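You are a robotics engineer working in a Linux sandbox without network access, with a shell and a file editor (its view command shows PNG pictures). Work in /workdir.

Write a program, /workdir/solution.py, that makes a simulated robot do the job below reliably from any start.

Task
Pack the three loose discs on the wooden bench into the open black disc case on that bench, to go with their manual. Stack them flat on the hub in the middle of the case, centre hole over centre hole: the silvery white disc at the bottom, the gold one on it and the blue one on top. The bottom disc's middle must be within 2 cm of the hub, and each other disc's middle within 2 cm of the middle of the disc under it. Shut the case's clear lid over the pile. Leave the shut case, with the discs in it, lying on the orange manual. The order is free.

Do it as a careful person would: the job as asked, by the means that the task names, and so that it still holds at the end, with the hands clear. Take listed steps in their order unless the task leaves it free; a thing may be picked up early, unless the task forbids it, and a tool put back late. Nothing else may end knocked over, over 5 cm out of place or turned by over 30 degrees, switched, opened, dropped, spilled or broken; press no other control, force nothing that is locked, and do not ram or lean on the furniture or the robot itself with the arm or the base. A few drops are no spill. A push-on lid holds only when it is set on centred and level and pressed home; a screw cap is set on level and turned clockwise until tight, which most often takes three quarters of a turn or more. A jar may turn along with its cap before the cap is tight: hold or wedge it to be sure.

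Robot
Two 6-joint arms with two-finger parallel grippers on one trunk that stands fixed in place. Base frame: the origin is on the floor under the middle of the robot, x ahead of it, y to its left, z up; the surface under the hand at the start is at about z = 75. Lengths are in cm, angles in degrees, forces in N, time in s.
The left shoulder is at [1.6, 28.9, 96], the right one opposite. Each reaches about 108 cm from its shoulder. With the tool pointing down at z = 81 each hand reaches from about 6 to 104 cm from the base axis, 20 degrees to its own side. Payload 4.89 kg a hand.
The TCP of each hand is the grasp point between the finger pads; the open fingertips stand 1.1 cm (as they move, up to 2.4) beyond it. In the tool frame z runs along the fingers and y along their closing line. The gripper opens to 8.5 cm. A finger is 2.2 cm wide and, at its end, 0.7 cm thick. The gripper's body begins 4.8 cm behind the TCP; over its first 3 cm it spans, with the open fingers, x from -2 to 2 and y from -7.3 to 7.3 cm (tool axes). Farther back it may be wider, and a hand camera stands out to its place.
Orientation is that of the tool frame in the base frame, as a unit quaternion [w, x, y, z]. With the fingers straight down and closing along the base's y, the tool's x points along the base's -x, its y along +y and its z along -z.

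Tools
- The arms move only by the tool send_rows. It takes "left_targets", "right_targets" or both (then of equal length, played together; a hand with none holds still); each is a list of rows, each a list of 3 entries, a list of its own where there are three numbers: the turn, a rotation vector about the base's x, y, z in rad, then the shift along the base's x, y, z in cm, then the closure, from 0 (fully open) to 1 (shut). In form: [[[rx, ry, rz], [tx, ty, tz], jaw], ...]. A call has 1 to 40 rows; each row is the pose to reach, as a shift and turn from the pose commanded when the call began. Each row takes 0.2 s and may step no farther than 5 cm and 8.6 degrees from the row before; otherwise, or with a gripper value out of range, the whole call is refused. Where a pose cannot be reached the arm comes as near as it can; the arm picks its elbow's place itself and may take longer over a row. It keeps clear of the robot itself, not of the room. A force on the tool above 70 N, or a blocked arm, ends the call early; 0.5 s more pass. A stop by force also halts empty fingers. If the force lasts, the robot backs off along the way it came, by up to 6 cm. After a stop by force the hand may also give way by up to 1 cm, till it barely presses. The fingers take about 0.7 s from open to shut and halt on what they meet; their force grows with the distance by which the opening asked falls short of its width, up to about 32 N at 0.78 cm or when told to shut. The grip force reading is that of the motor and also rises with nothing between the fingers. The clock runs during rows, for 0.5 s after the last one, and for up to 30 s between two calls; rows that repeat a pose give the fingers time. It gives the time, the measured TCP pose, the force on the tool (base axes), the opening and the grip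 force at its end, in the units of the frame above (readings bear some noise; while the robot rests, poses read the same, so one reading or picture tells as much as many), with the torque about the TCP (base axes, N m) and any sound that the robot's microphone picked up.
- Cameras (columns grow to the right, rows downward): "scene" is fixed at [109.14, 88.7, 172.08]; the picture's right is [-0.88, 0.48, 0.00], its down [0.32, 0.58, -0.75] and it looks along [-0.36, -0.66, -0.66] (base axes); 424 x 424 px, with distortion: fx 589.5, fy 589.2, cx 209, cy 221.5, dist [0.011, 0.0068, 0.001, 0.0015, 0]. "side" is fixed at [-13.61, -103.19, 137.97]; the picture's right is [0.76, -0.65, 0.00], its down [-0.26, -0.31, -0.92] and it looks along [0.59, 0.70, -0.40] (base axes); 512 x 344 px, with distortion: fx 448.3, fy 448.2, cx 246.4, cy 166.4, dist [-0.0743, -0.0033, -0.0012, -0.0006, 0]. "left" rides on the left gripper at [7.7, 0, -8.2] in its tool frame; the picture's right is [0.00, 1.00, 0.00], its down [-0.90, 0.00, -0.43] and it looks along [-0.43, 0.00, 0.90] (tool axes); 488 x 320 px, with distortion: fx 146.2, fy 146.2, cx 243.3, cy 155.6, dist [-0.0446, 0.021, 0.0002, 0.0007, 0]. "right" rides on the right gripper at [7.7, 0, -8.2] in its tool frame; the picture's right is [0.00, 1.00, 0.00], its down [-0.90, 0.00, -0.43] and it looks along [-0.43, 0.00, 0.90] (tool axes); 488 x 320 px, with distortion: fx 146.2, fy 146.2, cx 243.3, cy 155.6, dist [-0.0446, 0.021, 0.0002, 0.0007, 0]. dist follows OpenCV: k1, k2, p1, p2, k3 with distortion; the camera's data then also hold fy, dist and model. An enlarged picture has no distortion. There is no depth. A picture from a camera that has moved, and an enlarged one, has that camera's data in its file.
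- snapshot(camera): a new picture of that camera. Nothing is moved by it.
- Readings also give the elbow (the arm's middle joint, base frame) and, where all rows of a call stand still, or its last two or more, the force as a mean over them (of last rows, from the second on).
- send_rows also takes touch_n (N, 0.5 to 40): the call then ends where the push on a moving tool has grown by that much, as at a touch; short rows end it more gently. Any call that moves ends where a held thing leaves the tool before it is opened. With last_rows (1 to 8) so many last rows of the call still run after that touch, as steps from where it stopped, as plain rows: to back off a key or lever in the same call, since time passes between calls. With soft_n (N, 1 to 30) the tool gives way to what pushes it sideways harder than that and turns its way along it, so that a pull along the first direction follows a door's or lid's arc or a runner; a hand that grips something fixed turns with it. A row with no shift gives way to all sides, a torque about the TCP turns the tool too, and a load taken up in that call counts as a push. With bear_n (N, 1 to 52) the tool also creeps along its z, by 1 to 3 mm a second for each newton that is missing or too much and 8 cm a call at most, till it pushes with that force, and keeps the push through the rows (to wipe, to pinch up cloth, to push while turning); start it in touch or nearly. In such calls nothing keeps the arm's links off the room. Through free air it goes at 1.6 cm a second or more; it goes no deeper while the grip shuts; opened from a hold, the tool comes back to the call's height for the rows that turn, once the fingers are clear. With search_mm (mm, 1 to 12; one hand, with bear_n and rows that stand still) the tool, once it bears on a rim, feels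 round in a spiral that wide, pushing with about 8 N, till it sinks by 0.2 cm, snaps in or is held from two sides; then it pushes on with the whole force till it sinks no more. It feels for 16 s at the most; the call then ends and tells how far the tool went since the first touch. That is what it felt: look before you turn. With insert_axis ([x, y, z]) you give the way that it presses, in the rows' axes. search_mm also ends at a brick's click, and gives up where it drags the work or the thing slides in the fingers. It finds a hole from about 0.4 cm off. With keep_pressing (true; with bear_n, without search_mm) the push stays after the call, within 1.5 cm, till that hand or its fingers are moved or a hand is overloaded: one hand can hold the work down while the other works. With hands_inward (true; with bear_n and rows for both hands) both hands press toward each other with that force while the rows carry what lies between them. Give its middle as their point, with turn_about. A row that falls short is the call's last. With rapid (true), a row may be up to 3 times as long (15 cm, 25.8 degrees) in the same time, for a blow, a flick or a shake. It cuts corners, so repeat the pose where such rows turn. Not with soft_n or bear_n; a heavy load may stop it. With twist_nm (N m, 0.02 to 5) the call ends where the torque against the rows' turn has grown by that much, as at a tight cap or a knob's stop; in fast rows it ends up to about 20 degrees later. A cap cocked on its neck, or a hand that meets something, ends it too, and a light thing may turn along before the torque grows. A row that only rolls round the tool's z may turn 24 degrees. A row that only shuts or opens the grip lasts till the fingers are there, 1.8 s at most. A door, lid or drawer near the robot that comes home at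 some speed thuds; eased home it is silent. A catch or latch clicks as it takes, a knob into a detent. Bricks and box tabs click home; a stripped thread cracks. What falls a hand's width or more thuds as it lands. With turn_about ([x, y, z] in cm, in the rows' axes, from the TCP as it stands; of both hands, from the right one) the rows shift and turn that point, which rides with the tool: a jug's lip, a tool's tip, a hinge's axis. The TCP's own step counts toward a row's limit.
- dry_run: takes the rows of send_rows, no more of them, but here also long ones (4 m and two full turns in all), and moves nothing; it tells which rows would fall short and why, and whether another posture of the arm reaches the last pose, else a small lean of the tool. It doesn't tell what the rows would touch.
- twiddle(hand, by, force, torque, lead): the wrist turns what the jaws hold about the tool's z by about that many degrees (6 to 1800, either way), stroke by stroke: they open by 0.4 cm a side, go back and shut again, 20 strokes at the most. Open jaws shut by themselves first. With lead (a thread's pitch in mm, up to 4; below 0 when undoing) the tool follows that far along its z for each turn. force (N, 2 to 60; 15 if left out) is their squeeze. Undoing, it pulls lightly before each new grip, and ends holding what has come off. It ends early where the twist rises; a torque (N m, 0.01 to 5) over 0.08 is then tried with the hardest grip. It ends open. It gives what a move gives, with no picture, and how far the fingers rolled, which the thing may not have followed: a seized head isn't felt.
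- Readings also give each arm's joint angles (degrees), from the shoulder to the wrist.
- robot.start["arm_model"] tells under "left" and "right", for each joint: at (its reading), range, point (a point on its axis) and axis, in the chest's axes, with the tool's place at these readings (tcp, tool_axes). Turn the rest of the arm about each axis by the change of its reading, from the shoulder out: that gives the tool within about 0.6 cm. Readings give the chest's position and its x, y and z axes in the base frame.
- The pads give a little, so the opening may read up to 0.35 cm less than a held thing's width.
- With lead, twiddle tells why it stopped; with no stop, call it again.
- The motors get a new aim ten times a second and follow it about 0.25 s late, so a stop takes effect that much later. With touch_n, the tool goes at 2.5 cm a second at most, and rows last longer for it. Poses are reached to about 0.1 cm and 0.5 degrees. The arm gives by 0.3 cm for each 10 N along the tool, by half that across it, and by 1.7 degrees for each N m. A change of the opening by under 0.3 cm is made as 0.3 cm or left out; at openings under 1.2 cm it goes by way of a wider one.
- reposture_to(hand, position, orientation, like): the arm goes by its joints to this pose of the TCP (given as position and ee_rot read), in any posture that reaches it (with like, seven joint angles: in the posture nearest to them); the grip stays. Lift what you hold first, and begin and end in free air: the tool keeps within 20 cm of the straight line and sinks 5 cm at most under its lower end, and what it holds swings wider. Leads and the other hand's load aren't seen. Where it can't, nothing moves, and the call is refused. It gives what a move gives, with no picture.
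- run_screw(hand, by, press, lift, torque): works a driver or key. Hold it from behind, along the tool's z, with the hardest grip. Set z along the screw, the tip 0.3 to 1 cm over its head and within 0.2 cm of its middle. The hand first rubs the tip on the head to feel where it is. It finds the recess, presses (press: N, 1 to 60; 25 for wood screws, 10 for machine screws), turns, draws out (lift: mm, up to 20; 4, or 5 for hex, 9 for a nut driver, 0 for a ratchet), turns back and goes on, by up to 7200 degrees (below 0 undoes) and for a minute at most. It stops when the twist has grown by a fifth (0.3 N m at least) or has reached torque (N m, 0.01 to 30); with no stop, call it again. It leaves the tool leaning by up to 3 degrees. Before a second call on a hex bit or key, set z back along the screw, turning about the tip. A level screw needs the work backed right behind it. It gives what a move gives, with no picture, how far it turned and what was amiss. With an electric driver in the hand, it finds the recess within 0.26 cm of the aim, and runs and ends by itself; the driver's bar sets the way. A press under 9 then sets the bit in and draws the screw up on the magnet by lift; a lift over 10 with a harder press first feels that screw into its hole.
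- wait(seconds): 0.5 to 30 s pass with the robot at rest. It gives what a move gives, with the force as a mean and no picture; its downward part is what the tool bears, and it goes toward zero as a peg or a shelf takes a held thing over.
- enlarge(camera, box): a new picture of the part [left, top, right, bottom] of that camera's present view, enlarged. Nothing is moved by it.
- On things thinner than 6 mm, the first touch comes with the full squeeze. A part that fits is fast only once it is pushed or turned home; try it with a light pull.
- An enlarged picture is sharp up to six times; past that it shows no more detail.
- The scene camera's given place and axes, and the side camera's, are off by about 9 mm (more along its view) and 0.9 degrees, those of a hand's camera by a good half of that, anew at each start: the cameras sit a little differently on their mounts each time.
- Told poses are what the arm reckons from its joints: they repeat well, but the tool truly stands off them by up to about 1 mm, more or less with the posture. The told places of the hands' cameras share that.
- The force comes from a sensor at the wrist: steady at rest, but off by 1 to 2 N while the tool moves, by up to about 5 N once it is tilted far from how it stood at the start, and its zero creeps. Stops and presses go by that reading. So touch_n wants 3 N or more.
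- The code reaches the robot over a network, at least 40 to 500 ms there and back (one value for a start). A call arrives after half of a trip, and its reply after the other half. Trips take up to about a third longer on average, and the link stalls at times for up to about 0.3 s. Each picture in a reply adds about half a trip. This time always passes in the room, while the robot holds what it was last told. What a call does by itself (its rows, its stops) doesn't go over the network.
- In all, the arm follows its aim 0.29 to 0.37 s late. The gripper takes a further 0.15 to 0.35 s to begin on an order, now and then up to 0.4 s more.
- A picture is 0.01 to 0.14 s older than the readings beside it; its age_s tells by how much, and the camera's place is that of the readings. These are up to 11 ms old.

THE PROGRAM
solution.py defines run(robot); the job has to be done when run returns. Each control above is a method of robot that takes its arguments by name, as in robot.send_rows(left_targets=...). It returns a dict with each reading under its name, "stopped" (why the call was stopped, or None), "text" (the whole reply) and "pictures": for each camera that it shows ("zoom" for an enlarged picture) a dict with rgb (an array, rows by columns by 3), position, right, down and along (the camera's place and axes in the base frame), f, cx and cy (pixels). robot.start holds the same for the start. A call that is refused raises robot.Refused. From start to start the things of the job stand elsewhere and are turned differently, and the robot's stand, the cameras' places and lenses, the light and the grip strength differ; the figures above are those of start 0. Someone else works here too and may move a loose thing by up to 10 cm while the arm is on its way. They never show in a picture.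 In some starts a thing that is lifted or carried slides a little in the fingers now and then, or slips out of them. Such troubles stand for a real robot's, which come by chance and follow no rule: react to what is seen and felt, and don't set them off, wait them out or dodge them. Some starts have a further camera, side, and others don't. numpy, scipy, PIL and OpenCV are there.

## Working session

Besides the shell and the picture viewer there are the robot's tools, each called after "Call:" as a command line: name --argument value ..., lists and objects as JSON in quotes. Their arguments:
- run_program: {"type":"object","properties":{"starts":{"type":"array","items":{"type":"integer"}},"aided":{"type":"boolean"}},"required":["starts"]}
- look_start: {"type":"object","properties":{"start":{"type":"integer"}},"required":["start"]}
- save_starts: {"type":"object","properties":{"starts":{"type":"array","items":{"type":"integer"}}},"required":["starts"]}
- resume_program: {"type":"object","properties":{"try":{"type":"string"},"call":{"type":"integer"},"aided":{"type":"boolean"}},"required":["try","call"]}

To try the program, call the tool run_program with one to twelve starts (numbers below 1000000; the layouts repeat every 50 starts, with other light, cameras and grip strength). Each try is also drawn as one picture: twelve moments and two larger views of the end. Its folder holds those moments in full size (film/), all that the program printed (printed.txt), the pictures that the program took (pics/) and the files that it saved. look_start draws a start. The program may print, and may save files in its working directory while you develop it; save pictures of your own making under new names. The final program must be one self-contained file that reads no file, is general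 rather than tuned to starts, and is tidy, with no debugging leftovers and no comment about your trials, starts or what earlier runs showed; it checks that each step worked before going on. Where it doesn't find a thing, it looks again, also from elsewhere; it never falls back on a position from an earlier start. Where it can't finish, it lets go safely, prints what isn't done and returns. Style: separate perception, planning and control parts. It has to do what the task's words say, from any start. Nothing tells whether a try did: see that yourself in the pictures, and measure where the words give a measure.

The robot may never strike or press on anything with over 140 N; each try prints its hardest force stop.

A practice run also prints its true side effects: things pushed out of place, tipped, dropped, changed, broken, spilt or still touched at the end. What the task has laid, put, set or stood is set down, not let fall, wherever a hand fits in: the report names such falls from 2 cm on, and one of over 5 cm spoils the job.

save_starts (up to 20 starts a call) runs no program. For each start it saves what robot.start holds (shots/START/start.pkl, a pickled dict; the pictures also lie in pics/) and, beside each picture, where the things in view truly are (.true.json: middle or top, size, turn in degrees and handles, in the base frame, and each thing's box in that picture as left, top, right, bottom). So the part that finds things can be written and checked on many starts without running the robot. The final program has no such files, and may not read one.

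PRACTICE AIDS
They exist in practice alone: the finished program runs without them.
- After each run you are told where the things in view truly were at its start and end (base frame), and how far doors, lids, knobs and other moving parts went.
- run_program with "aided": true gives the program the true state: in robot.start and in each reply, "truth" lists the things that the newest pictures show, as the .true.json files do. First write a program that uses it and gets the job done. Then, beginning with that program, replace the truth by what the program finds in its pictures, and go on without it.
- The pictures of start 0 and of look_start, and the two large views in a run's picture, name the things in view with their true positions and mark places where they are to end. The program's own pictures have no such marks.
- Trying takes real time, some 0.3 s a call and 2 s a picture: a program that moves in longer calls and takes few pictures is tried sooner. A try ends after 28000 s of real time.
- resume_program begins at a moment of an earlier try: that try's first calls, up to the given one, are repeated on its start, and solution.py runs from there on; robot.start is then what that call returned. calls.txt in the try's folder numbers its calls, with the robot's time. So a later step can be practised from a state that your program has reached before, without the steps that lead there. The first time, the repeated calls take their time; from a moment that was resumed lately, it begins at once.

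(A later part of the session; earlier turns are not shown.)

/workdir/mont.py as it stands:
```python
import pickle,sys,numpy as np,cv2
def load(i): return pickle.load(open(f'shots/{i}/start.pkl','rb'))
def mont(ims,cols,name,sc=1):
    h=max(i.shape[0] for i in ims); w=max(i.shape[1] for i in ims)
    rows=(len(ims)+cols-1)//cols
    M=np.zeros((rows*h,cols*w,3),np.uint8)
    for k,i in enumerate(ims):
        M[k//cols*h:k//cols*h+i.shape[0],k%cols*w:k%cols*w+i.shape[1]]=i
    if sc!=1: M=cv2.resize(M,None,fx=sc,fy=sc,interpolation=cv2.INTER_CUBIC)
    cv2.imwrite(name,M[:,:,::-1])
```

```bash
cd /workdir; cat > lib0.py <<'E'
import numpy as np, cv2, pickle, time
from scipy.spatial.transform import Rotation as Rot
np.set_printoptions(precision=2,suppress=True,linewidth=200)
def q2R(q): return Rot.from_quat([q[1],q[2],q[3],q[0]]).as_matrix()
def R2q(R):
    x,y,z,w=Rot.from_matrix(R).as_quat(); return [float(w),float(x),float(y),float(z)]
def Rz(a): return Rot.from_rotvec([0,0,np.radians(a)]).as_matrix()
DOWN=np.diag([-1.,1,-1])
def down(yaw=0,lean=0): return Rz(yaw)@Rot.from_rotvec([0,np.radians(lean),0]).as_matrix()@DOWN
def level(yaw,cam=1,pitch=0):
    z=np.array([1.,0,0]); y=np.array([0,0,1.])*cam
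    return Rz(yaw)@Rot.from_rotvec([0,np.radians(pitch),0]).as_matrix()@np.c_[np.cross(y,z),y,z]
class X:
    def __init__(s,robot):
        s.r=robot; s.last=robot.start; s.jaw={h:(0. if robot.start[h+'_width']>8 else 1.) for h in('left','right')}; s.n=0; s.truth={}; s.note(robot.start,'start')
    def note(s,rep,tag,h=None):
        if 'left_position' in rep: s.last=rep
        for t in rep.get('truth',[]) or []:
            if isinstance(t,dict) and 'centre' in t: s.truth[t['name']]=t
        if h: print(tag,h,'t',rep['time'],'p',rep[h+'_position'],'q',rep[h+'_ee_rot'],'F',rep[h+'_wrist_force'],'M',rep[h+'_moment'],'w',rep[h+'_width'],'g',rep[h+'_grip_force'],'J',rep[h+'_joint angles'],'STOP',rep['stopped'],list(rep.get('pictures',{})))
        return rep
    def p(s,h): return np.array(s.last[h+'_position'])
    def R(s,h): return q2R(s.last[h+'_ee_rot'])
    def go(s,h,p=None,R=None,jaw=None,d=None,step=3.,turn=7.,hold=1,tag='go',**kw):
        d=np.array(d,float) if d is not None else (np.zeros(3) if p is None else np.array(p)-s.p(h))
        rv=np.zeros(3) if R is None else Rot.from_matrix(R@s.R(h).T).as_rotvec()
        n=int(max(1,np.ceil(np.linalg.norm(d)/step),np.ceil(np.degrees(np.linalg.norm(rv))/turn)))
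        if jaw is not None: s.jaw[h]=jaw
        rows=[[(rv*k/n).tolist(),(d*k/n).tolist(),s.jaw[h]] for k in list(range(1,n+1))+[n]*hold]
        t=time.time()
        rep=s.r.send_rows(**{h+'_targets':rows},**kw)
        return s.note(rep,f'{tag} {time.time()-t:.1f}s',h)
    def snap(s,cam,box=None):
        rep=s.r.snapshot(camera=cam) if box is None else s.r.enlarge(camera=cam,box=box)
        s.note(rep,'snap'); return rep
E
cat > exp.py <<'E'
def run(robot):
    x=X(robot)
    print(robot.start.get('truth'))
    rep=x.go('right',[62,-20,95],down(14)); print(rep['text']); print(rep.keys())
    t=time.time(); rep=x.snap('right'); print(rep['text'],rep.keys(),time.time()-t)
    t=time.time(); rep=x.snap('right',[180,40,310,170]); print(rep['text'],rep.keys(),time.time()-t)
    print({k:(v if k!='rgb' else v.shape) for k,v in rep['pictures']['zoom'].items()})
    x.go('right',[65,-20.9,84],down(14))
    x.snap('right',[120,40,360,200])
    x.go('right',[65,-20.9,78.5],down(14))
    x.snap('right',[100,40,380,240])
    rep=x.go('right',d=[0,0,-3],step=0.3,touch_n=4); print(rep['text'])
    x.note(robot.wait(seconds=0.5),'wait','right')
    x.go('right',d=[0,0,20])
    x.go('right',[70,-35,95],down(0))
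    x.go('right',[70,-35,78.5],down(0))
    rep=x.go('right',d=[0,0,-3],step=0.3,touch_n=4)
    x.go('right',d=[0,0,3])
    x.go('right',jaw=1.,hold=5)
    rep=x.go('right',d=[0,0,-5],step=0.3,touch_n=4)
    x.go('right',d=[0,0,20])
    x.go('left',[62,2.6,88],down(0))
    x.snap('left',[160,40,330,210])
    x.go('left',[64,2.6,77.5],down(0))
    x.go('left',d=[0,0,-3],step=0.3,touch_n=5)
    x.note(robot.wait(seconds=0.5),'wait','left')
    rep=x.go('left',d=[-5,0,0],step=0.7); print(rep['truth'])
    x.go('left',d=[0,0,12])
    x.snap('left',[140,0,350,210])
    print(x.truth['blank silver disc'])
    x.go('left',[60,25,95])
    rep=robot.reposture_to(hand='right',position=[45,-15,90],orientation=R2q(level(0,1)),like=[30,35,0,135,80,-120,-90]); x.note(rep,'repost','right'); print(rep['text'])
    x.go('right',[45,0,76],level(0,1),jaw=0.6)
E
cat lib0.py exp.py > solution.py
```

```text
(no output)
```

Call:
run_program --starts '[0]' --aided true

```text
start 0: the program ran to its end; ended at 48 s after 28 calls; force stops 0; side effects: none; picture: runs/003_start0/film.png
truly, at the start (base frame, cm): blank silver disc middle [63.4, 2.6, 75.1], turned -3.0 degrees; silver disc case top [65.0, -20.9, 75.4], turned 109.0 degrees; blank gold disc middle [75.5, 21.0, 75.1], turned 2.0 degrees; library disc middle [69.8, 38.0, 75.1], turned -93.0 degrees; silver disc case lid middle [66.8, -28.4, 82.6], turned to 100.0 degrees (shut 0.0, open 120.0); silver disc case middle [65.1, -21.4, 75.4], turned 104.0 degrees; manual middle [60.7, -45.0, 75.8], turned -90.0 degrees; tape volume knob middle [83.5, 18.3, 77.9], turned to 135.0 degrees (shut 0.0, open 270.0); tape stop key middle [86.3, 19.3, 80.2], slid to -0.0 (shut 0.0, open 0.4); tape play key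 middle [86.3, 23.5, 80.2], slid to -0.0 (shut 0.0, open 0.4); tape rewind key middle [86.3, 27.7, 80.2], slid to -0.0 (shut 0.0, open 0.4); low d piano key middle [88.2, 6.1, 78.0], turned to -0.0 degrees (shut 0.0, open 4.0); low c piano key middle [88.8, 8.4, 78.0], turned to -0.0 degrees (shut 0.0, open 4.0); low e piano key middle [88.8, 3.7, 78.0], turned to -0.0 degrees (shut 0.0, open 4.0); low f piano key middle [88.8, 1.8, 78.0], turned to -0.0 degrees (shut 0.0, open 4.0); low g piano key middle [88.2, -0.5, 78.0], turned to -0.0 degrees (shut 0.0, open 4.0)
truly, at the end (base frame, cm): blank silver disc middle [62.3, 10.4, 75.1], turned 20.0 degrees; silver disc case top [62.5, -3.5, 75.4], turned 76.0 degrees; blank gold disc middle [75.5, 21.0, 75.1], turned 2.0 degrees; library disc middle [69.8, 38.0, 75.1], turned -93.0 degrees; silver disc case lid middle [59.6, -12.2, 82.1], turned to 112.9 degrees (shut 0.0, open 120.0); silver disc case middle [62.4, -4.0, 75.4], turned 71.0 degrees; manual middle [60.7, -45.0, 75.8], turned -90.0 degrees; tape volume knob middle [83.5, 18.3, 77.9], turned to 135.0 degrees (shut 0.0, open 270.0); tape play key middle [86.3, 23.5, 80.2], slid to -0.0 (shut 0.0, open 0.4); tape rewind key middle [86.3, 27.7, 80.2], slid to -0.0 (shut 0.0, open 0.4); tape stop key middle [86.3, 19.3, 80.2], slid to -0.0 (shut 0.0, open 0.4); main fader middle [86.7, 37.8, 80.2], slid to 0.0 (shut 0.0, open 6.0); tape fader middle [86.7, 43.0, 80.2], slid to 0.0 (shut 0.0, open 6.0); tape player lid middle [93.8, 23.5, 80.1], turned to -0.0 degrees (shut 0.0, open 90.0); low c piano key middle [88.8, 8.4, 78.0], turned to -0.0 degrees (shut 0.0, open 4.0); low d piano key middle [88.2, 6.1, 78.0], turned to -0.0 degrees (shut 0.0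, open 4.0)
truly, parts that move: silver disc case lid turns from 0 (shut) to 120 (open) degrees: 100 at the start, 100 to 112.9 on the way, 112.9 at the end; tape volume knob turns from 0 (shut) to 270 (open) degrees: 135 at the start, 135 to 135 on the way, 135 at the end; tape stop key slides from 0 (shut) to 4 (open) mm: -0 at the start, -0 to -0 on the way, -0 at the end; tape play key slides from 0 (shut) to 4 (open) mm: -0 at the start, -0 to -0 on the way, -0 at the end; tape rewind key slides from 0 (shut) to 4 (open) mm: -0 at the start, -0 to -0 on the way, -0 at the end; low d piano key turns from 0 (shut) to 4 (open) degrees: -0 at the start, -0 to -0 on the way, -0 at the end; low c piano key turns from 0 (shut) to 4 (open) degrees: -0 at the start, -0 to -0 on the way, -0 at the end; low e piano key turns from 0 (shut) to 4 (open) degrees: -0 at the start, -0 to -0 on the way, -0 at the end
, 'pivot': [98.0, 6.1, 77.9], 'now': -0.0, 'shut_open': [0.0, 4.0]}, {'name': 'battery charger', 'centre': [89.7, -41.0, 76.4], 'size': [8.0, 9.5, 2.8], 'yaw': -90.0, 'tilt': 0, 'foot_top_z': [75.0, 77.8]}, {'name': 'rechargeable battery', 'centre': [90.0, -32.5, 75.7], 'size': [5.0, 1.4, 1.4], 'yaw': -97.0, 'tilt': 0, 'foot_top_z': [75.0, 76.4]}, {'name': 'low a piano key', 'centre': [88.2, -2.7, 78.0], 'handles': [[85.5, -2.7, 78.6]], 'moves': 'turns', 'axis': [0.0, -1.0, 0.0], 'pivot': [98.0, -2.7, 77.9], 'now': -0.0, 'shut_open': [0.0, 4.0]}, {'name': 'low f piano key', 'centre': [88.8, 1.8, 78.0], 'handles': [[85.5, 1.7, 78.6]], 'moves': 'turns', 'axis': [0.0, -1.0, 0.0], 'pivot': [98.0, 1.7, 77.9], 'now': -0.0, 'shut_open': [0.0, 4.0]}, {'name': 'low e piano key', 'centre': [88.8, 3.7, 78.0], 'handles': [[85.5, 3.9, 78.6]], 'moves': 'turns', 'axis': [0.0, -1.0,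 0.0], 'pivot': [98.0, 3.9, 77.9], 'now': -0.0, 'shut_open': [0.0, 4.0]}]
go 1.9s left t 38.4 p [58.94, 2.68, 88.18] q [0.0, 0.0, 1.0, 0.0] F [0.3, 0.2, -0.1] M [-0.03, 0.03, 0.0] w 8.53 g 0.0 J [24.9, 29.8, 0.0, 91.7, 121.5, 90.0, 24.9] STOP None []
{'name': 'blank silver disc', 'centre': [62.8, 2.7, 75.1], 'size': [12.0, 12.0, 0.1], 'yaw': -2.0, 'tilt': 0, 'foot_top_z': [75.0, 75.1]}
go 3.6s left t 41.0 p [60.01, 25.0, 94.99] q [0.0, 0.0, 1.0, -0.001] F [-0.4, -0.3, -0.2] M [0.06, -0.07, 0.0] w 8.53 g 0.0 J [3.7, 13.9, 0.0, 103.5, 117.4, 89.9, 3.8] STOP None []
repost right t 46.2 p [45.0, -14.98, 90.01] q [0.498, 0.5, 0.5, 0.502] F [0.4, -8.8, 0.3] M [-0.02, 0.15, 1.3] w 0.0 g 22.9 J [35.3, 18.0, 0.0, 140.3, 68.3, -125.1, -89.8] STOP None []
time: 46.2
left_position: [60.03, 24.96, 94.98]
left_ee_rot: [0.0, 0.0, 1.0, 0.0]
left_wrist_force: [-0.4, 0.2, -0.5]
left_moment: [-0.03, -0.06, 0.01]
left_width: 8.53
left_grip_force: 0.1
left_joint angles: [3.8, 14.0, 0.0, 103.5, 117.4, 90.0, 3.8]
left_elbow: [16.2, 40.61, 137.21]
right_position: [45.0, -14.98, 90.01]
right_ee_rot: [0.498, 0.5, 0.5, 0.502]
right_wrist_force: [0.4, -8.8, 0.3]
right_moment: [-0.02, 0.15, 1.3]
right_width: 0.0
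right_grip_force: 22.9
right_joint angles: [35.3, 18.0, 0.0, 140.3, 68.3, -125.1, -89.8]
right_elbow: [16.3, -33.8, 136.4]
chest position: [-0.01, -0.02, 95.99]
chest axes: [[1.0, 0.0, 0.0], [0.0, 1.0, -0.0001], [0.0, 0.0001, 1.0]]
go 2.1s right t 47.6 p [45.0, -8.11, 83.57] q [0.501, 0.5, 0.499, 0.5] F [0.0, -10.0, 0.8] M [-0.05, 0.2, 1.49] w 3.39 g 0.0 J [45.2, 34.0, 0.0, 130.2, 74.3, -135.3, -90.1] STOP None []
```

```bash
cd /workdir/runs/003_start0; ls . pics film; cut -c1-420 printed.txt | head -120; cat calls.txt
```

```text
.:
calls.txt
film
film.png
pics
printed.txt
solution.py

film:
00_0s.png
01_6s.png
02_6s.png
03_12s.png
04_18s.png
05_25s.png
06_25s.png
07_31s.png
08_37s.png
09_46s.png
10_46s.png
11_48s.png

pics:
000_left.json
000_left.png
000_right.json
000_right.png
000_scene.json
000_scene.png
000_side.json
000_side.png
002_right.json
002_right.png
003_zoom.json
003_zoom.png
005_zoom.json
005_zoom.png
008_zoom.json
008_zoom.png
023_zoom.json
023_zoom.png
031_zoom.json
031_zoom.png
[{'name': 'blank silver disc', 'centre': [63.4, 2.6, 75.1], 'size': [12.0, 12.0, 0.1], 'yaw': -3.0, 'tilt': 0, 'foot_top_z': [75.0, 75.1]}, {'name': 'silver disc case', 'top': [65.0, -20.9, 75.4], 'size': [12.2, 12.2], 'yaw': 109.0}, {'name': 'blank gold disc', 'centre': [75.5, 21.0, 75.1], 'size': [12.0, 12.0, 0.1], 'yaw': 2.0, 'tilt': 0, 'foot_top_z': [75.0, 75.1]}, {'name': 'library disc', 'centre': [69.8, 38.0, 7
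go 1.5s right t 2.3 p [62.02, -19.98, 95.04] q [-0.001, -0.119, 0.993, 0.002] F [-0.1, 0.2, 0.1] M [-0.03, 0.0, 0.01] w 8.53 g 0.1 J [8.5, 18.4, 0.0, 97.4, 115.7, 89.8, -5.1] STOP None []
time: 2.3
left_position: [54.87, 11.6, 104.35]
left_ee_rot: [0.0, 0.0, 1.0, 0.0]
left_wrist_force: [0.0, 0.3, 0.3]
left_moment: [-0.05, 0.01, 0.0]
left_width: 8.53
left_grip_force: 0.0
left_joint angles: [18.4, 10.7, 0.0, 92.9, 103.6, 90.0, 18.4]
left_elbow: [13.3, 38.91, 137.79]
right_position: [62.02, -19.98, 95.04]
right_ee_rot: [-0.001, -0.119, 0.993, 0.002]
right_wrist_force: [-0.1, 0.2, 0.1]
right_moment: [-0.03, 0.0, 0.01]
right_width: 8.53
right_grip_force: 0.1
right_joint angles: [8.5, 18.4, 0.0, 97.4, 115.7, 89.8, -5.1]
right_elbow: [19.21, -39.3, 136.3]
right joints allow a turn about the tool's z of: [180.0, -170.0]
chest position: [-0.01, -0.03, 95.99]
chest axes: [[1.0, 0.0001, 0.0001], [-0.0001, 1.0, 0.0], [-0.0001, 0.0, 1.0]]
dict_keys(['stopped', 'text', 'time', 'left_position', 'left_ee_rot', 'left_wrist_force', 'left_moment', 'left_width', 'left_grip_force', 'left_joint angles', 'left_elbow', 'right_position', 'right_ee_rot', 'right_wrist_force', 'right_moment', 'right_width', 'right_grip_force', 'right_joint angles', 'right_elbow', "right joints allow a turn about the tool's z of", 'chest position', 'chest axes', 'truth', 'pictures'])
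taken dict_keys(['stopped', 'text', 'taken', 'truth', 'pictures']) 0.6037297248840332
2.41 times; it has an f, cx and cy of its own dict_keys(['stopped', 'text', '2.41 times; it has an f, cx and cy of its own', 'truth', 'pictures']) 0.47066330909729004
{'position': array([ 54.58, -21.77, 103.21]), 'right': array([-0.24,  0.97,  0.  ]), 'down': array([0.88, 0.21, 0.43]), 'along': array([ 0.42,  0.1 , -0.9 ]), 'f': 353.0, 'cx': 240.0, 'cy': 285.9, 'age_s': 0.033, 'rgb': (321, 488, 3)}
go 1.8s right t 4.3 p [64.97, -20.89, 83.97] q [0.003, -0.124, 0.992, -0.001] F [0.3, 0.4, 0.4] M [-0.07, 0.05, 0.01] w 8.53 g 0.1 J [7.4, 29.3, 0.0, 100.1, 129.8, 90.1, -6.8] STOP None []
go 1.1s right t 5.7 p [65.02, -20.87, 78.46] q [-0.003, -0.124, 0.992, -0.002] F [-0.1, 0.5, 0.0] M [-0.08, 0.0, 0.01] w 8.53 g 0.0 J [7.4, 34.7, 0.0, 101.3, 135.7, 90.2, -6.8] STOP None []
go 2.4s right t 8.3 p [65.01, -20.89, 76.48] q [-0.003, -0.124, 0.992, -0.001] F [0.4, 0.6, 0.8] M [-0.06, 0.04, 0.0] w 8.53 g 0.2 J [7.4, 36.7, 0.0, 101.8, 138.1, 90.2, -6.8] STOP stopped in row 9 (right hand): the force on the tool changed by as much as was asked; the commanded pose now lies on the row's line, as far along as the tool got []
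time: 8.3
left_position: [54.88, 11.59, 104.35]
left_ee_rot: [0.0, 0.0, 1.0, 0.0]
left_wrist_force: [0.1, -0.1, 0.2]
left_moment: [0.02, 0.01, 0.0]
left_width: 8.53
left_grip_force: 0.1
left_joint angles: [18.4, 10.7, 0.0, 92.9, 103.6, 90.0, 18.4]
left_elbow: [13.3, 38.81, 137.8]
right_position: [65.01, -20.89, 76.48]
right_ee_rot: [-0.003, -0.124, 0.992, -0.001]
right_wrist_force: [0.4, 0.6, 0.8]
right_moment: [-0.06, 0.04, 0.0]
right_width: 8.53
right_grip_force: 0.2
right_joint angles: [7.4, 36.7, 0.0, 101.8, 138.1, 90.2, -6.8]
right_elbow: [31.09, -38.0, 130.1]
right joints allow a turn about the tool's z of: [180.0, -160.0]
chest position: [-0.01, -0.03, 95.99]
chest axes: [[1.0, 0.0, 0.0], [0.0, 1.0, 0.0], [0.0, 0.0, 1.0]]
stopped in row 9 (right hand): the force on the tool changed by as much as was asked; the commanded pose now lies on the row's line, as far along as the tool got
wait right t 9.4 p [65.01, -20.89, 76.49] q [-0.003, -0.124, 0.992, -0.001] F [0.4, 0.6, 0.5] M [-0.08, 0.08, 0.02] w 8.53 g 0.3 J [7.4, 36.7, 0.0, 101.8, 138.1, 90.2, -6.8] STOP None []
go 1.9s right t 11.7 p [64.97, -20.93, 96.48] q [-0.003, -0.124, 0.992, -0.002] F [0.4, 0.8, 0.0] M [-0.13, 0.07, 0.01] w 8.53 g 0.1 J [7.4, 20.8, 0.0, 91.6, 112.1, 90.2, -6.8] STOP None []
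go 2.1s right t 13.8 p [70.06, -35.02, 95.01] q [0.001, -0.001, 1.0, 0.002] F [0.5, 0.7, 0.3] M [-0.09, 0.08, 0.0] w 8.53 g 0.0 J [-5.9, 23.7, 0.0, 90.0, 113.7, 89.7, -5.9] STOP None []
go 2.1s right t 15.8 p [69.97, -34.94, 78.44] q [0.0, 0.003, 1.0, 0.0] F [0.2, 0.5, 0.2] M [-0.08, 0.04, 0.01] w 8.53 g 0.1 J [-5.7, 36.2, 0.0, 98.6, 134.8, 90.0, -5.3] STOP None []
go 1.7s right t 18.5 p [70.02, -34.97, 76.08] q [0.0, 0.003, 1.0, 0.0] F [0.6, 0.7, 0.6] M [-0.12, 0.06, 0.03] w 8.53 g 0.4 J [-5.7, 38.6, 0.0, 98.9, 137.5, 90.0, -5.3] STOP stopped in row 10 (right hand): the force on the tool changed by as much as was asked; the commanded pose now lies on the row's line, as far along as the tool got []
go 1.3s right t 19.6 p [69.96, -34.96, 79.09] q [0.0, 0.003, 1.0, 0.0] F [0.6, 0.8, -0.3] M [-0.1, 0.08, -0.01] w 8.53 g 0.0 J [-5.7, 35.6, 0.0, 98.4, 134.1, 90.0, -5.3] STOP None []
go 3.1s right t 22.5 p [69.97, -34.97, 79.11] q [0.0, 0.003, 1.0, 0.0] F [0.6, 0.5, -0.6] M [-0.06, 0.08, -0.01] w 0.0 g 23.0 J [-5.7, 35.6, 0.0, 98.4, 134.1, 90.0, -5.4] STOP None []
go 1.7s right t 24.7 p [70.0, -34.94, 77.38] q [0.0, 0.003, 1.0, 0.0] F [0.6, 0.8, 0.7] M [-0.1, 0.06, 0.01] w 0.0 g 23.0 J [-5.7, 37.3, 0.0, 98.7, 136.0, 90.0, -5.3] STOP stopped in row 8 (right hand): the force on the tool changed by as much as was asked; the commanded pose now lies on the row's line, as far along as the tool got []
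go 1.8s right t 27.0 p [69.96, -34.97, 97.41] q [0.001, 0.003, 1.0, 0.0] F [0.0, 0.7, 0.2] M [-0.11, 0.0, -0.01] w 0.0 g 22.7 J [-5.8, 22.4, 0.0, 88.1, 110.5, 90.0, -5.4] STOP None []
go 2.8s left t 29.2 p [62.01, 2.56, 87.99] q [0.0, 0.0, 1.0, 0.0] F [-0.3, -0.1, 0.1] M [0.02, -0.04, 0.0] w 8.53 g 0.0 J [23.9, 33.0, 0.0, 86.8, 119.7, 90.0, 23.9] STOP None []
go 1.4s left t 31.1 p [64.0, 2.64, 77.5] q [0.0, 0.0, 1.0, 0.0] F [0.3, -0.7, 0.2] M [0.11, 0.04, 0.02] w 8.53 g 0.0 J [23.1, 43.0, 0.0, 87.5, 130.4, 90.0, 23.2] STOP None []
go 2.5s left t 33.1 p [63.99, 2.64, 76.18] q [0.0, 0.0, 1.0, 0.0] F [0.1, -0.5, 0.8] M [0.07, 0.01, 0.02] w 8.53 g 0.0 J [23.1, 44.1, 0.0, 87.7, 131.8, 90.0, 23.2] STOP stopped in row 7 (left hand): the force on the tool changed by as much as was asked; the commanded pose now lies on the row's line, as far along as the tool got []
wait left t 34.2 p [63.99, 2.64, 76.18] q [0.0, 0.0, 1.0, 0.0] F [0.1, -0.5, 0.8] M [0.09, 0.03, 0.01] w 8.53 g 0.5 J [23.1, 44.1, 0.0, 87.7, 131.8, 90.0, 23.2] STOP None []
go 3.4s left t 36.7 p [59.02, 2.63, 76.17] q [0.0, 0.0, 1.0, 0.0] F [0.5, -0.3, 0.1] M [0.06, 0.07, 0.01] w 8.53 g 0.1 J [24.9, 40.1, 0.0, 95.8, 135.9, 90.0, 24.9] STOP None []
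[{'name': 'blank silver disc', 'centre': [62.8, 2.7, 75.1], 'size': [12.0, 12.0, 0.1], 'yaw': -2.0, 'tilt': 0, 'foot_top_z': [75.0, 75.1]}, {'name': 'silver disc case', 'top': [62.6, -11.8, 75.4], 'size': [12.2, 12.2], 'yaw': 109.0}, {'name': 'blank gold disc', 'centre': [75.5, 21.0, 75.1], 'size': [12.0, 12.0, 0.1], 'yaw': 2.0, 'tilt': 0, 'foot_top_z': [75.0, 75.1]}, {'name': 'library disc', 'centre': [69.8, 38.0, 7
go 1.9s left t 38.4 p [58.94, 2.68, 88.18] q [0.0, 0.0, 1.0, 0.0] F [0.3, 0.2, -0.1] M [-0.03, 0.03, 0.0] w 8.53 g 0.0 J [24.9, 29.8, 0.0, 91.7, 121.5, 90.0, 24.9] STOP None []
{'name': 'blank silver disc', 'centre': [62.8, 2.7, 75.1], 'size': [12.0, 12.0, 0.1], 'yaw': -2.0, 'tilt': 0, 'foot_top_z': [75.0, 75.1]}
go 3.6s left t 41.0 p [60.01, 25.0, 94.99] q [0.0, 0.0, 1.0, -0.001] F [-0.4, -0.3, -0.2] M [0.06, -0.07, 0.0] w 8.53 g 0.0 J [3.7, 13.9, 0.0, 103.5, 117.4, 89.9, 3.8] STOP None []
repost right t 46.2 p [45.0, -14.98, 90.01] q [0.498, 0.5, 0.5, 0.502] F [0.4, -8.8, 0.3] M [-0.02, 0.15, 1.3] w 0.0 g 22.9 J [35.3, 18.0, 0.0, 140.3, 68.3, -125.1, -89.8] STOP None []
time: 46.2
left_position: [60.03, 24.96, 94.98]
left_ee_rot: [0.0, 0.0, 1.0, 0.0]
left_wrist_force: [-0.4, 0.2, -0.5]
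left_moment: [-0.03, -0.06, 0.01]
left_width: 8.53
left_grip_force: 0.1
left_joint angles: [3.8, 14.0, 0.0, 103.5, 117.4, 90.0, 3.8]
left_elbow: [16.2, 40.61, 137.21]
right_position: [45.0, -14.98, 90.01]
right_ee_rot: [0.498, 0.5, 0.5, 0.502]
right_wrist_force: [0.4, -8.8, 0.3]
right_moment: [-0.02, 0.15, 1.3]
right_width: 0.0
right_grip_force: 22.9
right_joint angles: [35.3, 18.0, 0.0, 140.3, 68.3, -125.1, -89.8]
right_elbow: [16.3, -33.8, 136.4]
chest position: [-0.01, -0.02, 95.99]
chest axes: [[1.0, 0.0, 0.0], [0.0, 1.0, -0.0001], [0.0, 0.0001, 1.0]]
go 2.1s right t 47.6 p [45.0, -8.11, 83.57] q [0.501, 0.5, 0.499, 0.5] F [0.0, -10.0, 0.8] M [-0.05, 0.2, 1.49] w 3.39 g 0.0 J [45.2, 34.0, 0.0, 130.2, 74.3, -135.3, -90.1] STOP None []
1 2.3 s send_rows
2 2.4 s snapshot
3 2.6 s enlarge
4 4.3 s send_rows
5 4.4 s enlarge
6 5.7 s send_rows
7 5.8 s enlarge
8 8.3 s send_rows
9 9.4 s wait
10 11.7 s send_rows
11 13.8 s send_rows
12 15.8 s send_rows
13 18.5 s send_rows
14 19.6 s send_rows
15 22.5 s send_rows
16 24.7 s send_rows
17 27.0 s send_rows
18 29.2 s send_rows
19 29.3 s enlarge
20 31.1 s send_rows
21 33.1 s send_rows
22 34.2 s wait
23 36.7 s send_rows
24 38.4 s send_rows
25 38.5 s enlarge
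26 41.0 s send_rows
27 46.2 s reposture_to
28 47.6 s send_rows
```

View /workdir/runs/003_start0/film.png

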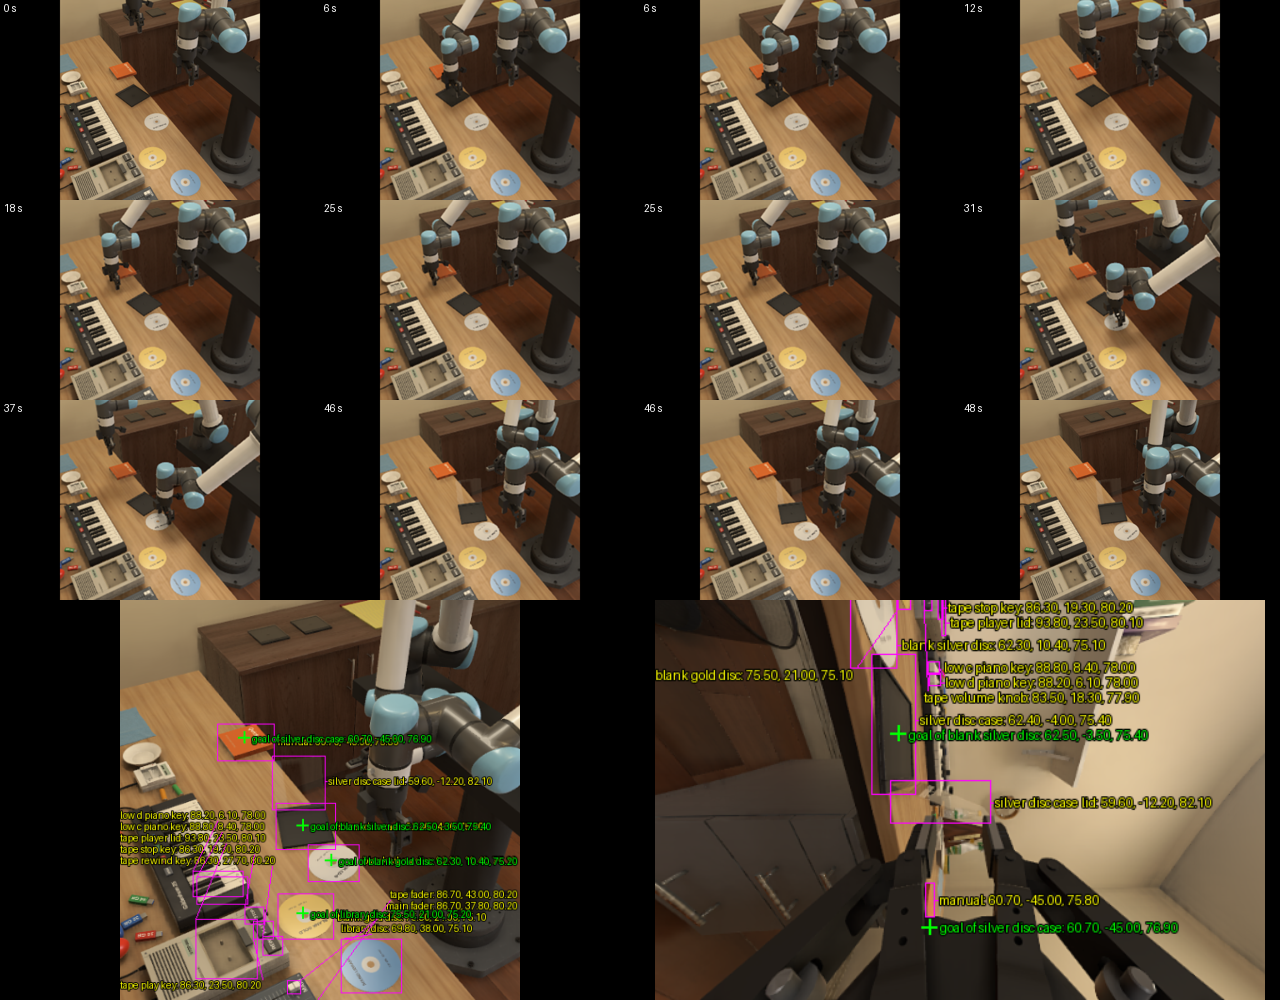

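```bash
cd /workdir; python3 -c "
from mont import *
d='runs/003_start0/pics/'
mont([cv2.imread(d+n)[:,:,::-1] for n in ['002_right.png','003_zoom.png','005_zoom.png','008_zoom.png','023_zoom.png','031_zoom.png']],3,'v/a.png',1.3)
"; cat runs/003_start0/pics/003_zoom.json
```

```text
{"position": [54.58, -21.77, 103.21], "right": [-0.2367, 0.9716, 0.0035], "down": [0.8777, 0.2123, 0.4296], "along": [0.4167, 0.1048, -0.903], "f": 353.0, "cx": 240.0, "cy": 285.9, "age_s": 0.033}
```

View /workdir/v/a.png

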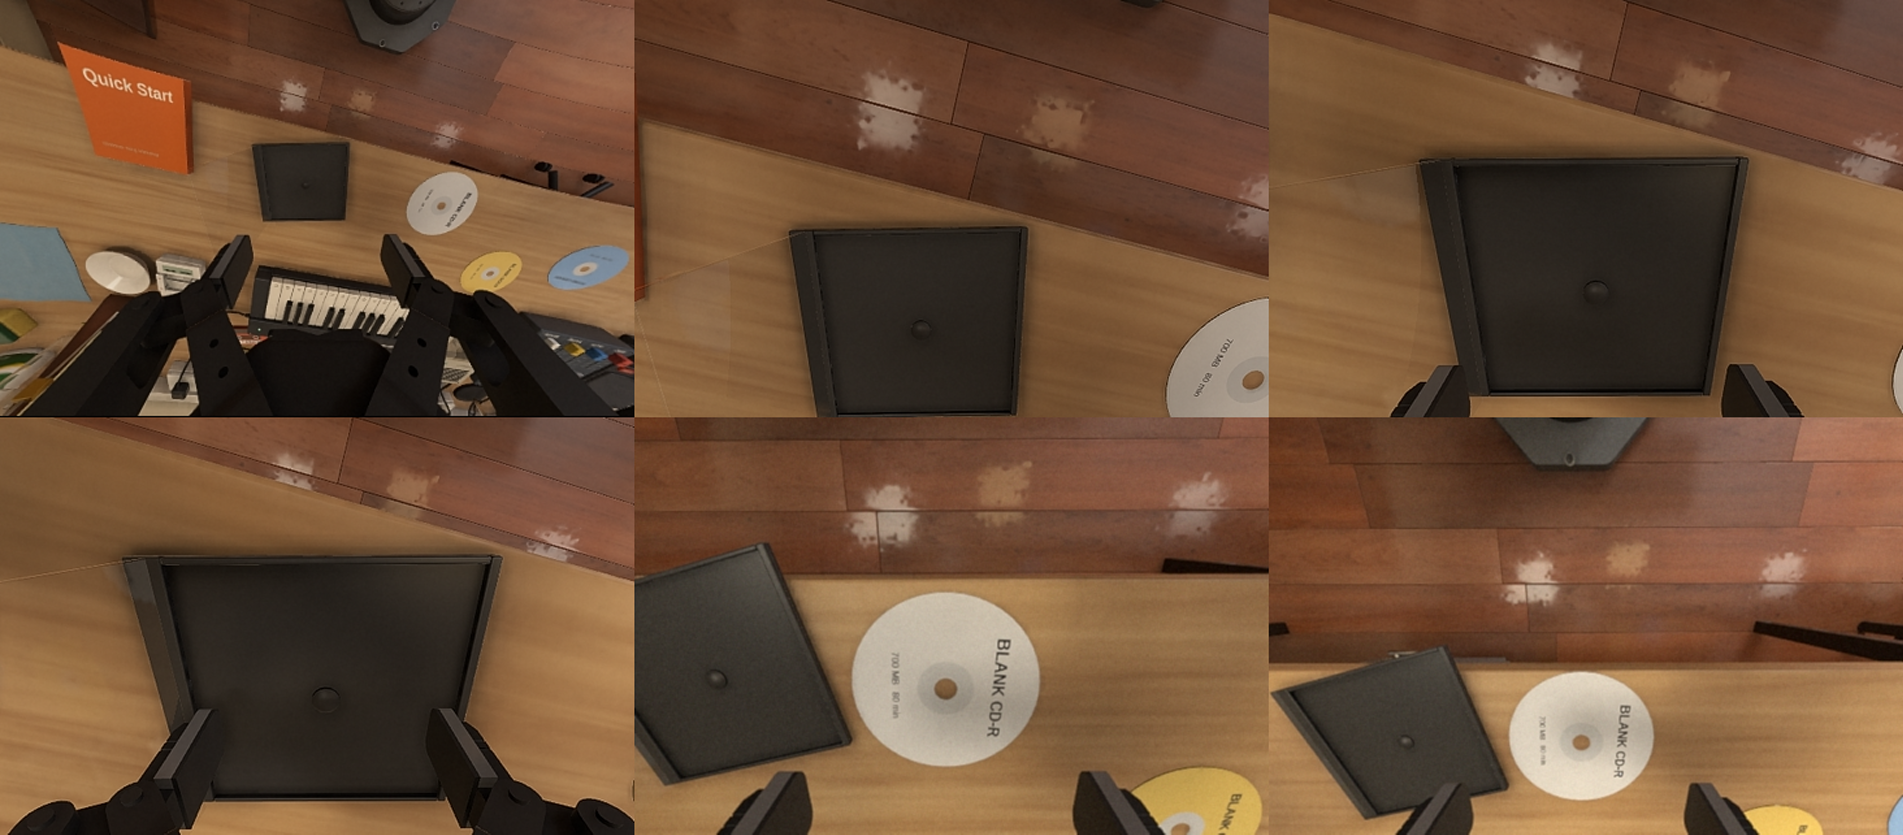

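```bash
cd /workdir; cat > exp.py <<'E'
def run(robot):
    x=X(robot)
    def dry(h,p,R):
        rv=Rot.from_matrix(R@x.R(h).T).as_rotvec()
        return robot.dry_run(**{h+'_targets':[[rv.tolist(),(np.array(p)-x.p(h)).tolist(),0.6]]})
    x.go('left',[55,45,105])
    x.go('right',[52,-15,90],level(20,1),jaw=0.6)
    rep=dry('right',[45,0,76],level(0,1)); print(rep)
    rep=dry('right',[55,0,76],level(0,1)); print(rep)
    for y in (5,-10,-25,-40,-50):
      for yaw in (-30,0,20,40):
        out=[]
        for px in (42,45,48,51):
            t=dry('right',[px,y,75.2],level(yaw,1))['text']
            out.append(t[:110])
            if 'short' not in t: break
        print(y,yaw,px,out[-2:])
    x.snap('scene'); x.snap('side')
E
cat lib0.py exp.py > solution.py
```

```text
(no output)
```

Call:
resume_program --try "003_start0" --call 27 --aided true

```text
start 0: the program ran to its end; ended at 56 s after 63 calls; force stops 0; side effects: none; picture: runs/004_start0/film.png
truly, at the start (base frame, cm): blank silver disc middle [63.4, 2.6, 75.1], turned -3.0 degrees; silver disc case top [65.0, -20.9, 75.4], turned 109.0 degrees; blank gold disc middle [75.5, 21.0, 75.1], turned 2.0 degrees; library disc middle [69.8, 38.0, 75.1], turned -93.0 degrees; silver disc case lid middle [66.8, -28.4, 82.6], turned to 100.0 degrees (shut 0.0, open 120.0); silver disc case middle [65.1, -21.4, 75.4], turned 104.0 degrees; manual middle [60.7, -45.0, 75.8], turned -90.0 degrees; tape volume knob middle [83.5, 18.3, 77.9], turned to 135.0 degrees (shut 0.0, open 270.0); tape stop key middle [86.3, 19.3, 80.2], slid to -0.0 (shut 0.0, open 0.4); tape play key middle [86.3, 23.5, 80.2], slid to -0.0 (shut 0.0, open 0.4); tape rewind key middle [86.3, 27.7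, 80.2], slid to -0.0 (shut 0.0, open 0.4); low d piano key middle [88.2, 6.1, 78.0], turned to -0.0 degrees (shut 0.0, open 4.0); low c piano key middle [88.8, 8.4, 78.0], turned to -0.0 degrees (shut 0.0, open 4.0); low e piano key middle [88.8, 3.7, 78.0], turned to -0.0 degrees (shut 0.0, open 4.0); low f piano key middle [88.8, 1.8, 78.0], turned to -0.0 degrees (shut 0.0, open 4.0); low g piano key middle [88.2, -0.5, 78.0], turned to -0.0 degrees (shut 0.0, open 4.0)
truly, at the end (base frame, cm): blank silver disc middle [62.3, 10.4, 75.1], turned 20.0 degrees; silver disc case top [62.5, -3.5, 75.4], turned 76.0 degrees; blank gold disc middle [75.5, 21.0, 75.1], turned 2.0 degrees; library disc middle [69.8, 38.0, 75.1], turned -93.0 degrees; silver disc case lid middle [59.6, -12.2, 82.1], turned to 112.9 degrees (shut 0.0, open 120.0); silver disc case middle [62.4, -4.0, 75.4], turned 71.0 degrees; manual middle [60.7, -45.0, 75.8], turned -90.0 degrees; high g piano key middle [88.2, -15.7, 78.0], turned to -0.0 degrees (shut 0.0, open 4.0); high a piano key middle [88.2, -17.9, 78.0], turned to -0.0 degrees (shut 0.0, open 4.0); high d piano key middle [88.2, -9.2, 78.0], turned to -0.0 degrees (shut 0.0, open 4.0); high f piano key middle [88.8, -13.4, 78.0], turned to -0.0 degrees (shut 0.0, open 4.0); high e piano key middle [88.8, -11.5, 78.0], turned to -0.0 degrees (shut 0.0, open 4.0); high b piano key middle [88.8, -20.2, 78.0], turned to -0.0 degrees (shut 0.0, open 4.0); high c piano key middle [88.8, -6.9, 78.0], turned to -0.0 degrees (shut 0.0, open 4.0); top c piano key middle [89.2, -22.3, 78.0], turned to -0.0 degrees (shut 0.0, open 4.0); low b piano key middle [88.8, -5.0, 78.0], turned to -0.0 degrees (shut 0.0, open 4.0)
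truly, parts that move: silver disc case lid turns from 0 (shut) to 120 (open) degrees: 100 at the start, 100 to 112.9 on the way, 112.9 at the end; tape volume knob turns from 0 (shut) to 270 (open) degrees: 135 at the start, 135 to 135 on the way, 135 at the end; tape stop key slides from 0 (shut) to 4 (open) mm: -0 at the start, -0 to -0 on the way, -0 at the end; tape play key slides from 0 (shut) to 4 (open) mm: -0 at the start, -0 to -0 on the way, -0 at the end; tape rewind key slides from 0 (shut) to 4 (open) mm: -0 at the start, -0 to -0 on the way, -0 at the end; low d piano key turns from 0 (shut) to 4 (open) degrees: -0 at the start, -0 to -0 on the way, -0 at the end; low c piano key turns from 0 (shut) to 4 (open) degrees: -0 at the start, -0 to -0 on the way, -0 at the end; low e piano key turns from 0 (shut) to 4 (open) degrees: -0 at the start, -0 to -0 on the way, -0 at the end
d fall short: row 1 (row 1: the arm would meet the robot's body; short by 2.6 cm and 8.0 degree", "right hand would fall short: row 1 (row 1: the arm would meet the robot's body; short by 1.9 cm and 6.0 degree"]
-10 0 48 ["right hand would fall short: row 1 (row 1: the arm would meet the robot's body; short by 3.5 cm and 4.0 degree", 'every row is in reach']
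-10 20 48 ["right hand would fall short: row 1 (row 1: the arm would meet the robot's body; short by 1.2 cm and 0.0 degree", 'every row is in reach']
-10 40 42 ['every row is in reach']
-25 -30 45 ["right hand would fall short: row 1 (row 1: the arm would meet the robot's body; short by 8.5 cm and 21.0 degre", 'every row is in reach']
-25 0 48 ["right hand would fall short: row 1 (row 1: the arm would meet the robot's body; short by 3.9 cm and 4.0 degree", 'every row is in reach']
-25 20 51 ["right hand would fall short: row 1 (row 1: the arm would meet the robot's body; short by 0.7 cm and 0.0 degree", 'every row is in reach']
-25 40 48 ["right hand would fall short: row 1 (row 1: the arm would meet the robot's body; short by 1.8 cm and 2.0 degree", 'every row is in reach']
-40 -30 45 ["right hand would fall short: row 1 (row 1: the arm would meet the robot's body; short by 12.9 cm and 21.0 degr", 'every row is in reach']
-40 0 51 ["right hand would fall short: row 1 (row 1: the arm would meet the robot's body; short by 8.2 cm and 5.0 degree", "right hand would fall short: row 1 (row 1: the arm would meet the robot's body; short by 1.1 cm and 1.0 degree"]
-40 20 51 ["right hand would fall short: row 1 (row 1: the arm would meet the robot's body; short by 7.0 cm and 0.0 degree", "right hand would fall short: row 1 (row 1: the arm would meet the robot's body; short by 2.1 cm and 0.0 degree"]
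-40 40 45 ["right hand would fall short: row 1 (row 1: the arm would meet the robot's body; short by 11.9 cm and 8.0 degre", 'every row is in reach']
-50 -30 48 ["right hand would fall short: row 1 (row 1: the arm would meet the robot's body; short by 12.5 cm and 16.0 degr", 'every row is in reach']
-50 0 51 ["right hand would fall short: row 1 (row 1: the arm would meet the robot's body; short by 13.4 cm and 7.0 degre", "right hand would fall short: row 1 (row 1: the arm would meet the robot's body; short by 4.0 cm and 2.0 degree"]
-50 20 48 ["right hand would fall short: row 1 (row 1: the arm would meet the robot's body; short by 18.7 cm and 0.0 degre", 'every row is in reach']
-50 40 42 ['every row is in reach']
```

```bash
cd /workdir; sed -e "s/right hand would fall short: row 1 (row 1: the arm would meet the robot's//g" runs/004_start0/printed.txt | cut -c1-600; python3 -c "
from mont import *
import glob
f=sorted(glob.glob('runs/004_start0/pics/*.png'))[-2:]; print(f)
mont([cv2.imread(n)[:,:,::-1] for n in f],2,'v/a.png',1.6)
"
```

```text
go 3.6s left t 48.7 p [55.02, 44.99, 105.04] q [0.0, 0.0, 1.0, -0.001] F [0.0, -0.6, 0.0] M [0.08, -0.02, 0.0] w 8.53 g 0.0 J [-19.4, -1.2, 0.0, 104.8, 103.7, 89.9, -19.3] STOP None []
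go 1.9s right t 50.1 p [51.99, -14.98, 89.97] q [0.408, 0.406, 0.578, 0.578] F [1.8, -9.0, 0.3] M [-0.06, 0.14, 1.36] w 3.39 g 0.0 J [12.5, 17.4, 0.0, 141.7, 69.2, -82.7, -90.1] STOP None []
{'stopped': None, 'text': " body; short by 4.2 cm and 4.0 degrees; no clear posture reaches the last pose from here; it does with the tool turned by [0.0, 15.0, 0.0] degrees about the base axes)", 'right hand would fall short': "row 1 (row 1: the arm would meet the robot's body; short by 4.2 cm and 4.0 degrees; no clear posture reaches the last pose from here; it does with the tool turned by [0.0, 15.0, 0.0] degrees about the base axes)", 'truth': [{'name': 'blank silver disc', 'centre': [62.3, 10.4, 75.1], 'size': [12.0, 12.0, 0.1], 'yaw': 20.0, 'tilt': 0, 'foot_top_z': [75.0, 75.1]}, {'name'
{'stopped': None, 'text': 'every row is in reach', 'every row is in reach': '', 'truth': [{'name': 'blank silver disc', 'centre': [62.3, 10.4, 75.1], 'size': [12.0, 12.0, 0.1], 'yaw': 20.0, 'tilt': 0, 'foot_top_z': [75.0, 75.1]}, {'name': 'silver disc case', 'top': [62.5, -3.5, 75.4], 'size': [12.2, 12.2], 'yaw': 76.0}, {'name': 'blank gold disc', 'centre': [75.5, 21.0, 75.1], 'size': [12.0, 12.0, 0.1], 'yaw': 2.0, 'tilt': 0, 'foot_top_z': [75.0, 75.1]}, {'name': 'library disc', 'centre': [69.8, 38.0, 75.1], 'size': [12.0, 12.0, 0.1], 'yaw': -93.0, 'tilt': 0, 'foot_top_z': [75.0, 75.1]}, {'nam
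5 -30 51 [" body; short by 7.3 cm and 14.0 degre", " body; short by 6.7 cm and 13.0 degre"]
5 0 48 [" body; short by 5.0 cm and 4.0 degree", 'every row is in reach']
5 20 48 [" body; short by 1.6 cm and 0.0 degree", 'every row is in reach']
5 40 42 ['every row is in reach']
-10 -30 51 [" body; short by 2.6 cm and 8.0 degree", " body; short by 1.9 cm and 6.0 degree"]
-10 0 48 [" body; short by 3.5 cm and 4.0 degree", 'every row is in reach']
-10 20 48 [" body; short by 1.2 cm and 0.0 degree", 'every row is in reach']
-10 40 42 ['every row is in reach']
-25 -30 45 [" body; short by 8.5 cm and 21.0 degre", 'every row is in reach']
-25 0 48 [" body; short by 3.9 cm and 4.0 degree", 'every row is in reach']
-25 20 51 [" body; short by 0.7 cm and 0.0 degree", 'every row is in reach']
-25 40 48 [" body; short by 1.8 cm and 2.0 degree", 'every row is in reach']
-40 -30 45 [" body; short by 12.9 cm and 21.0 degr", 'every row is in reach']
-40 0 51 [" body; short by 8.2 cm and 5.0 degree", " body; short by 1.1 cm and 1.0 degree"]
-40 20 51 [" body; short by 7.0 cm and 0.0 degree", " body; short by 2.1 cm and 0.0 degree"]
-40 40 45 [" body; short by 11.9 cm and 8.0 degre", 'every row is in reach']
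-50 -30 48 [" body; short by 12.5 cm and 16.0 degr", 'every row is in reach']
-50 0 51 [" body; short by 13.4 cm and 7.0 degre", " body; short by 4.0 cm and 2.0 degree"]
-50 20 48 [" body; short by 18.7 cm and 0.0 degre", 'every row is in reach']
-50 40 42 ['every row is in reach']
['runs/004_start0/pics/098_scene.png', 'runs/004_start0/pics/099_side.png']
```

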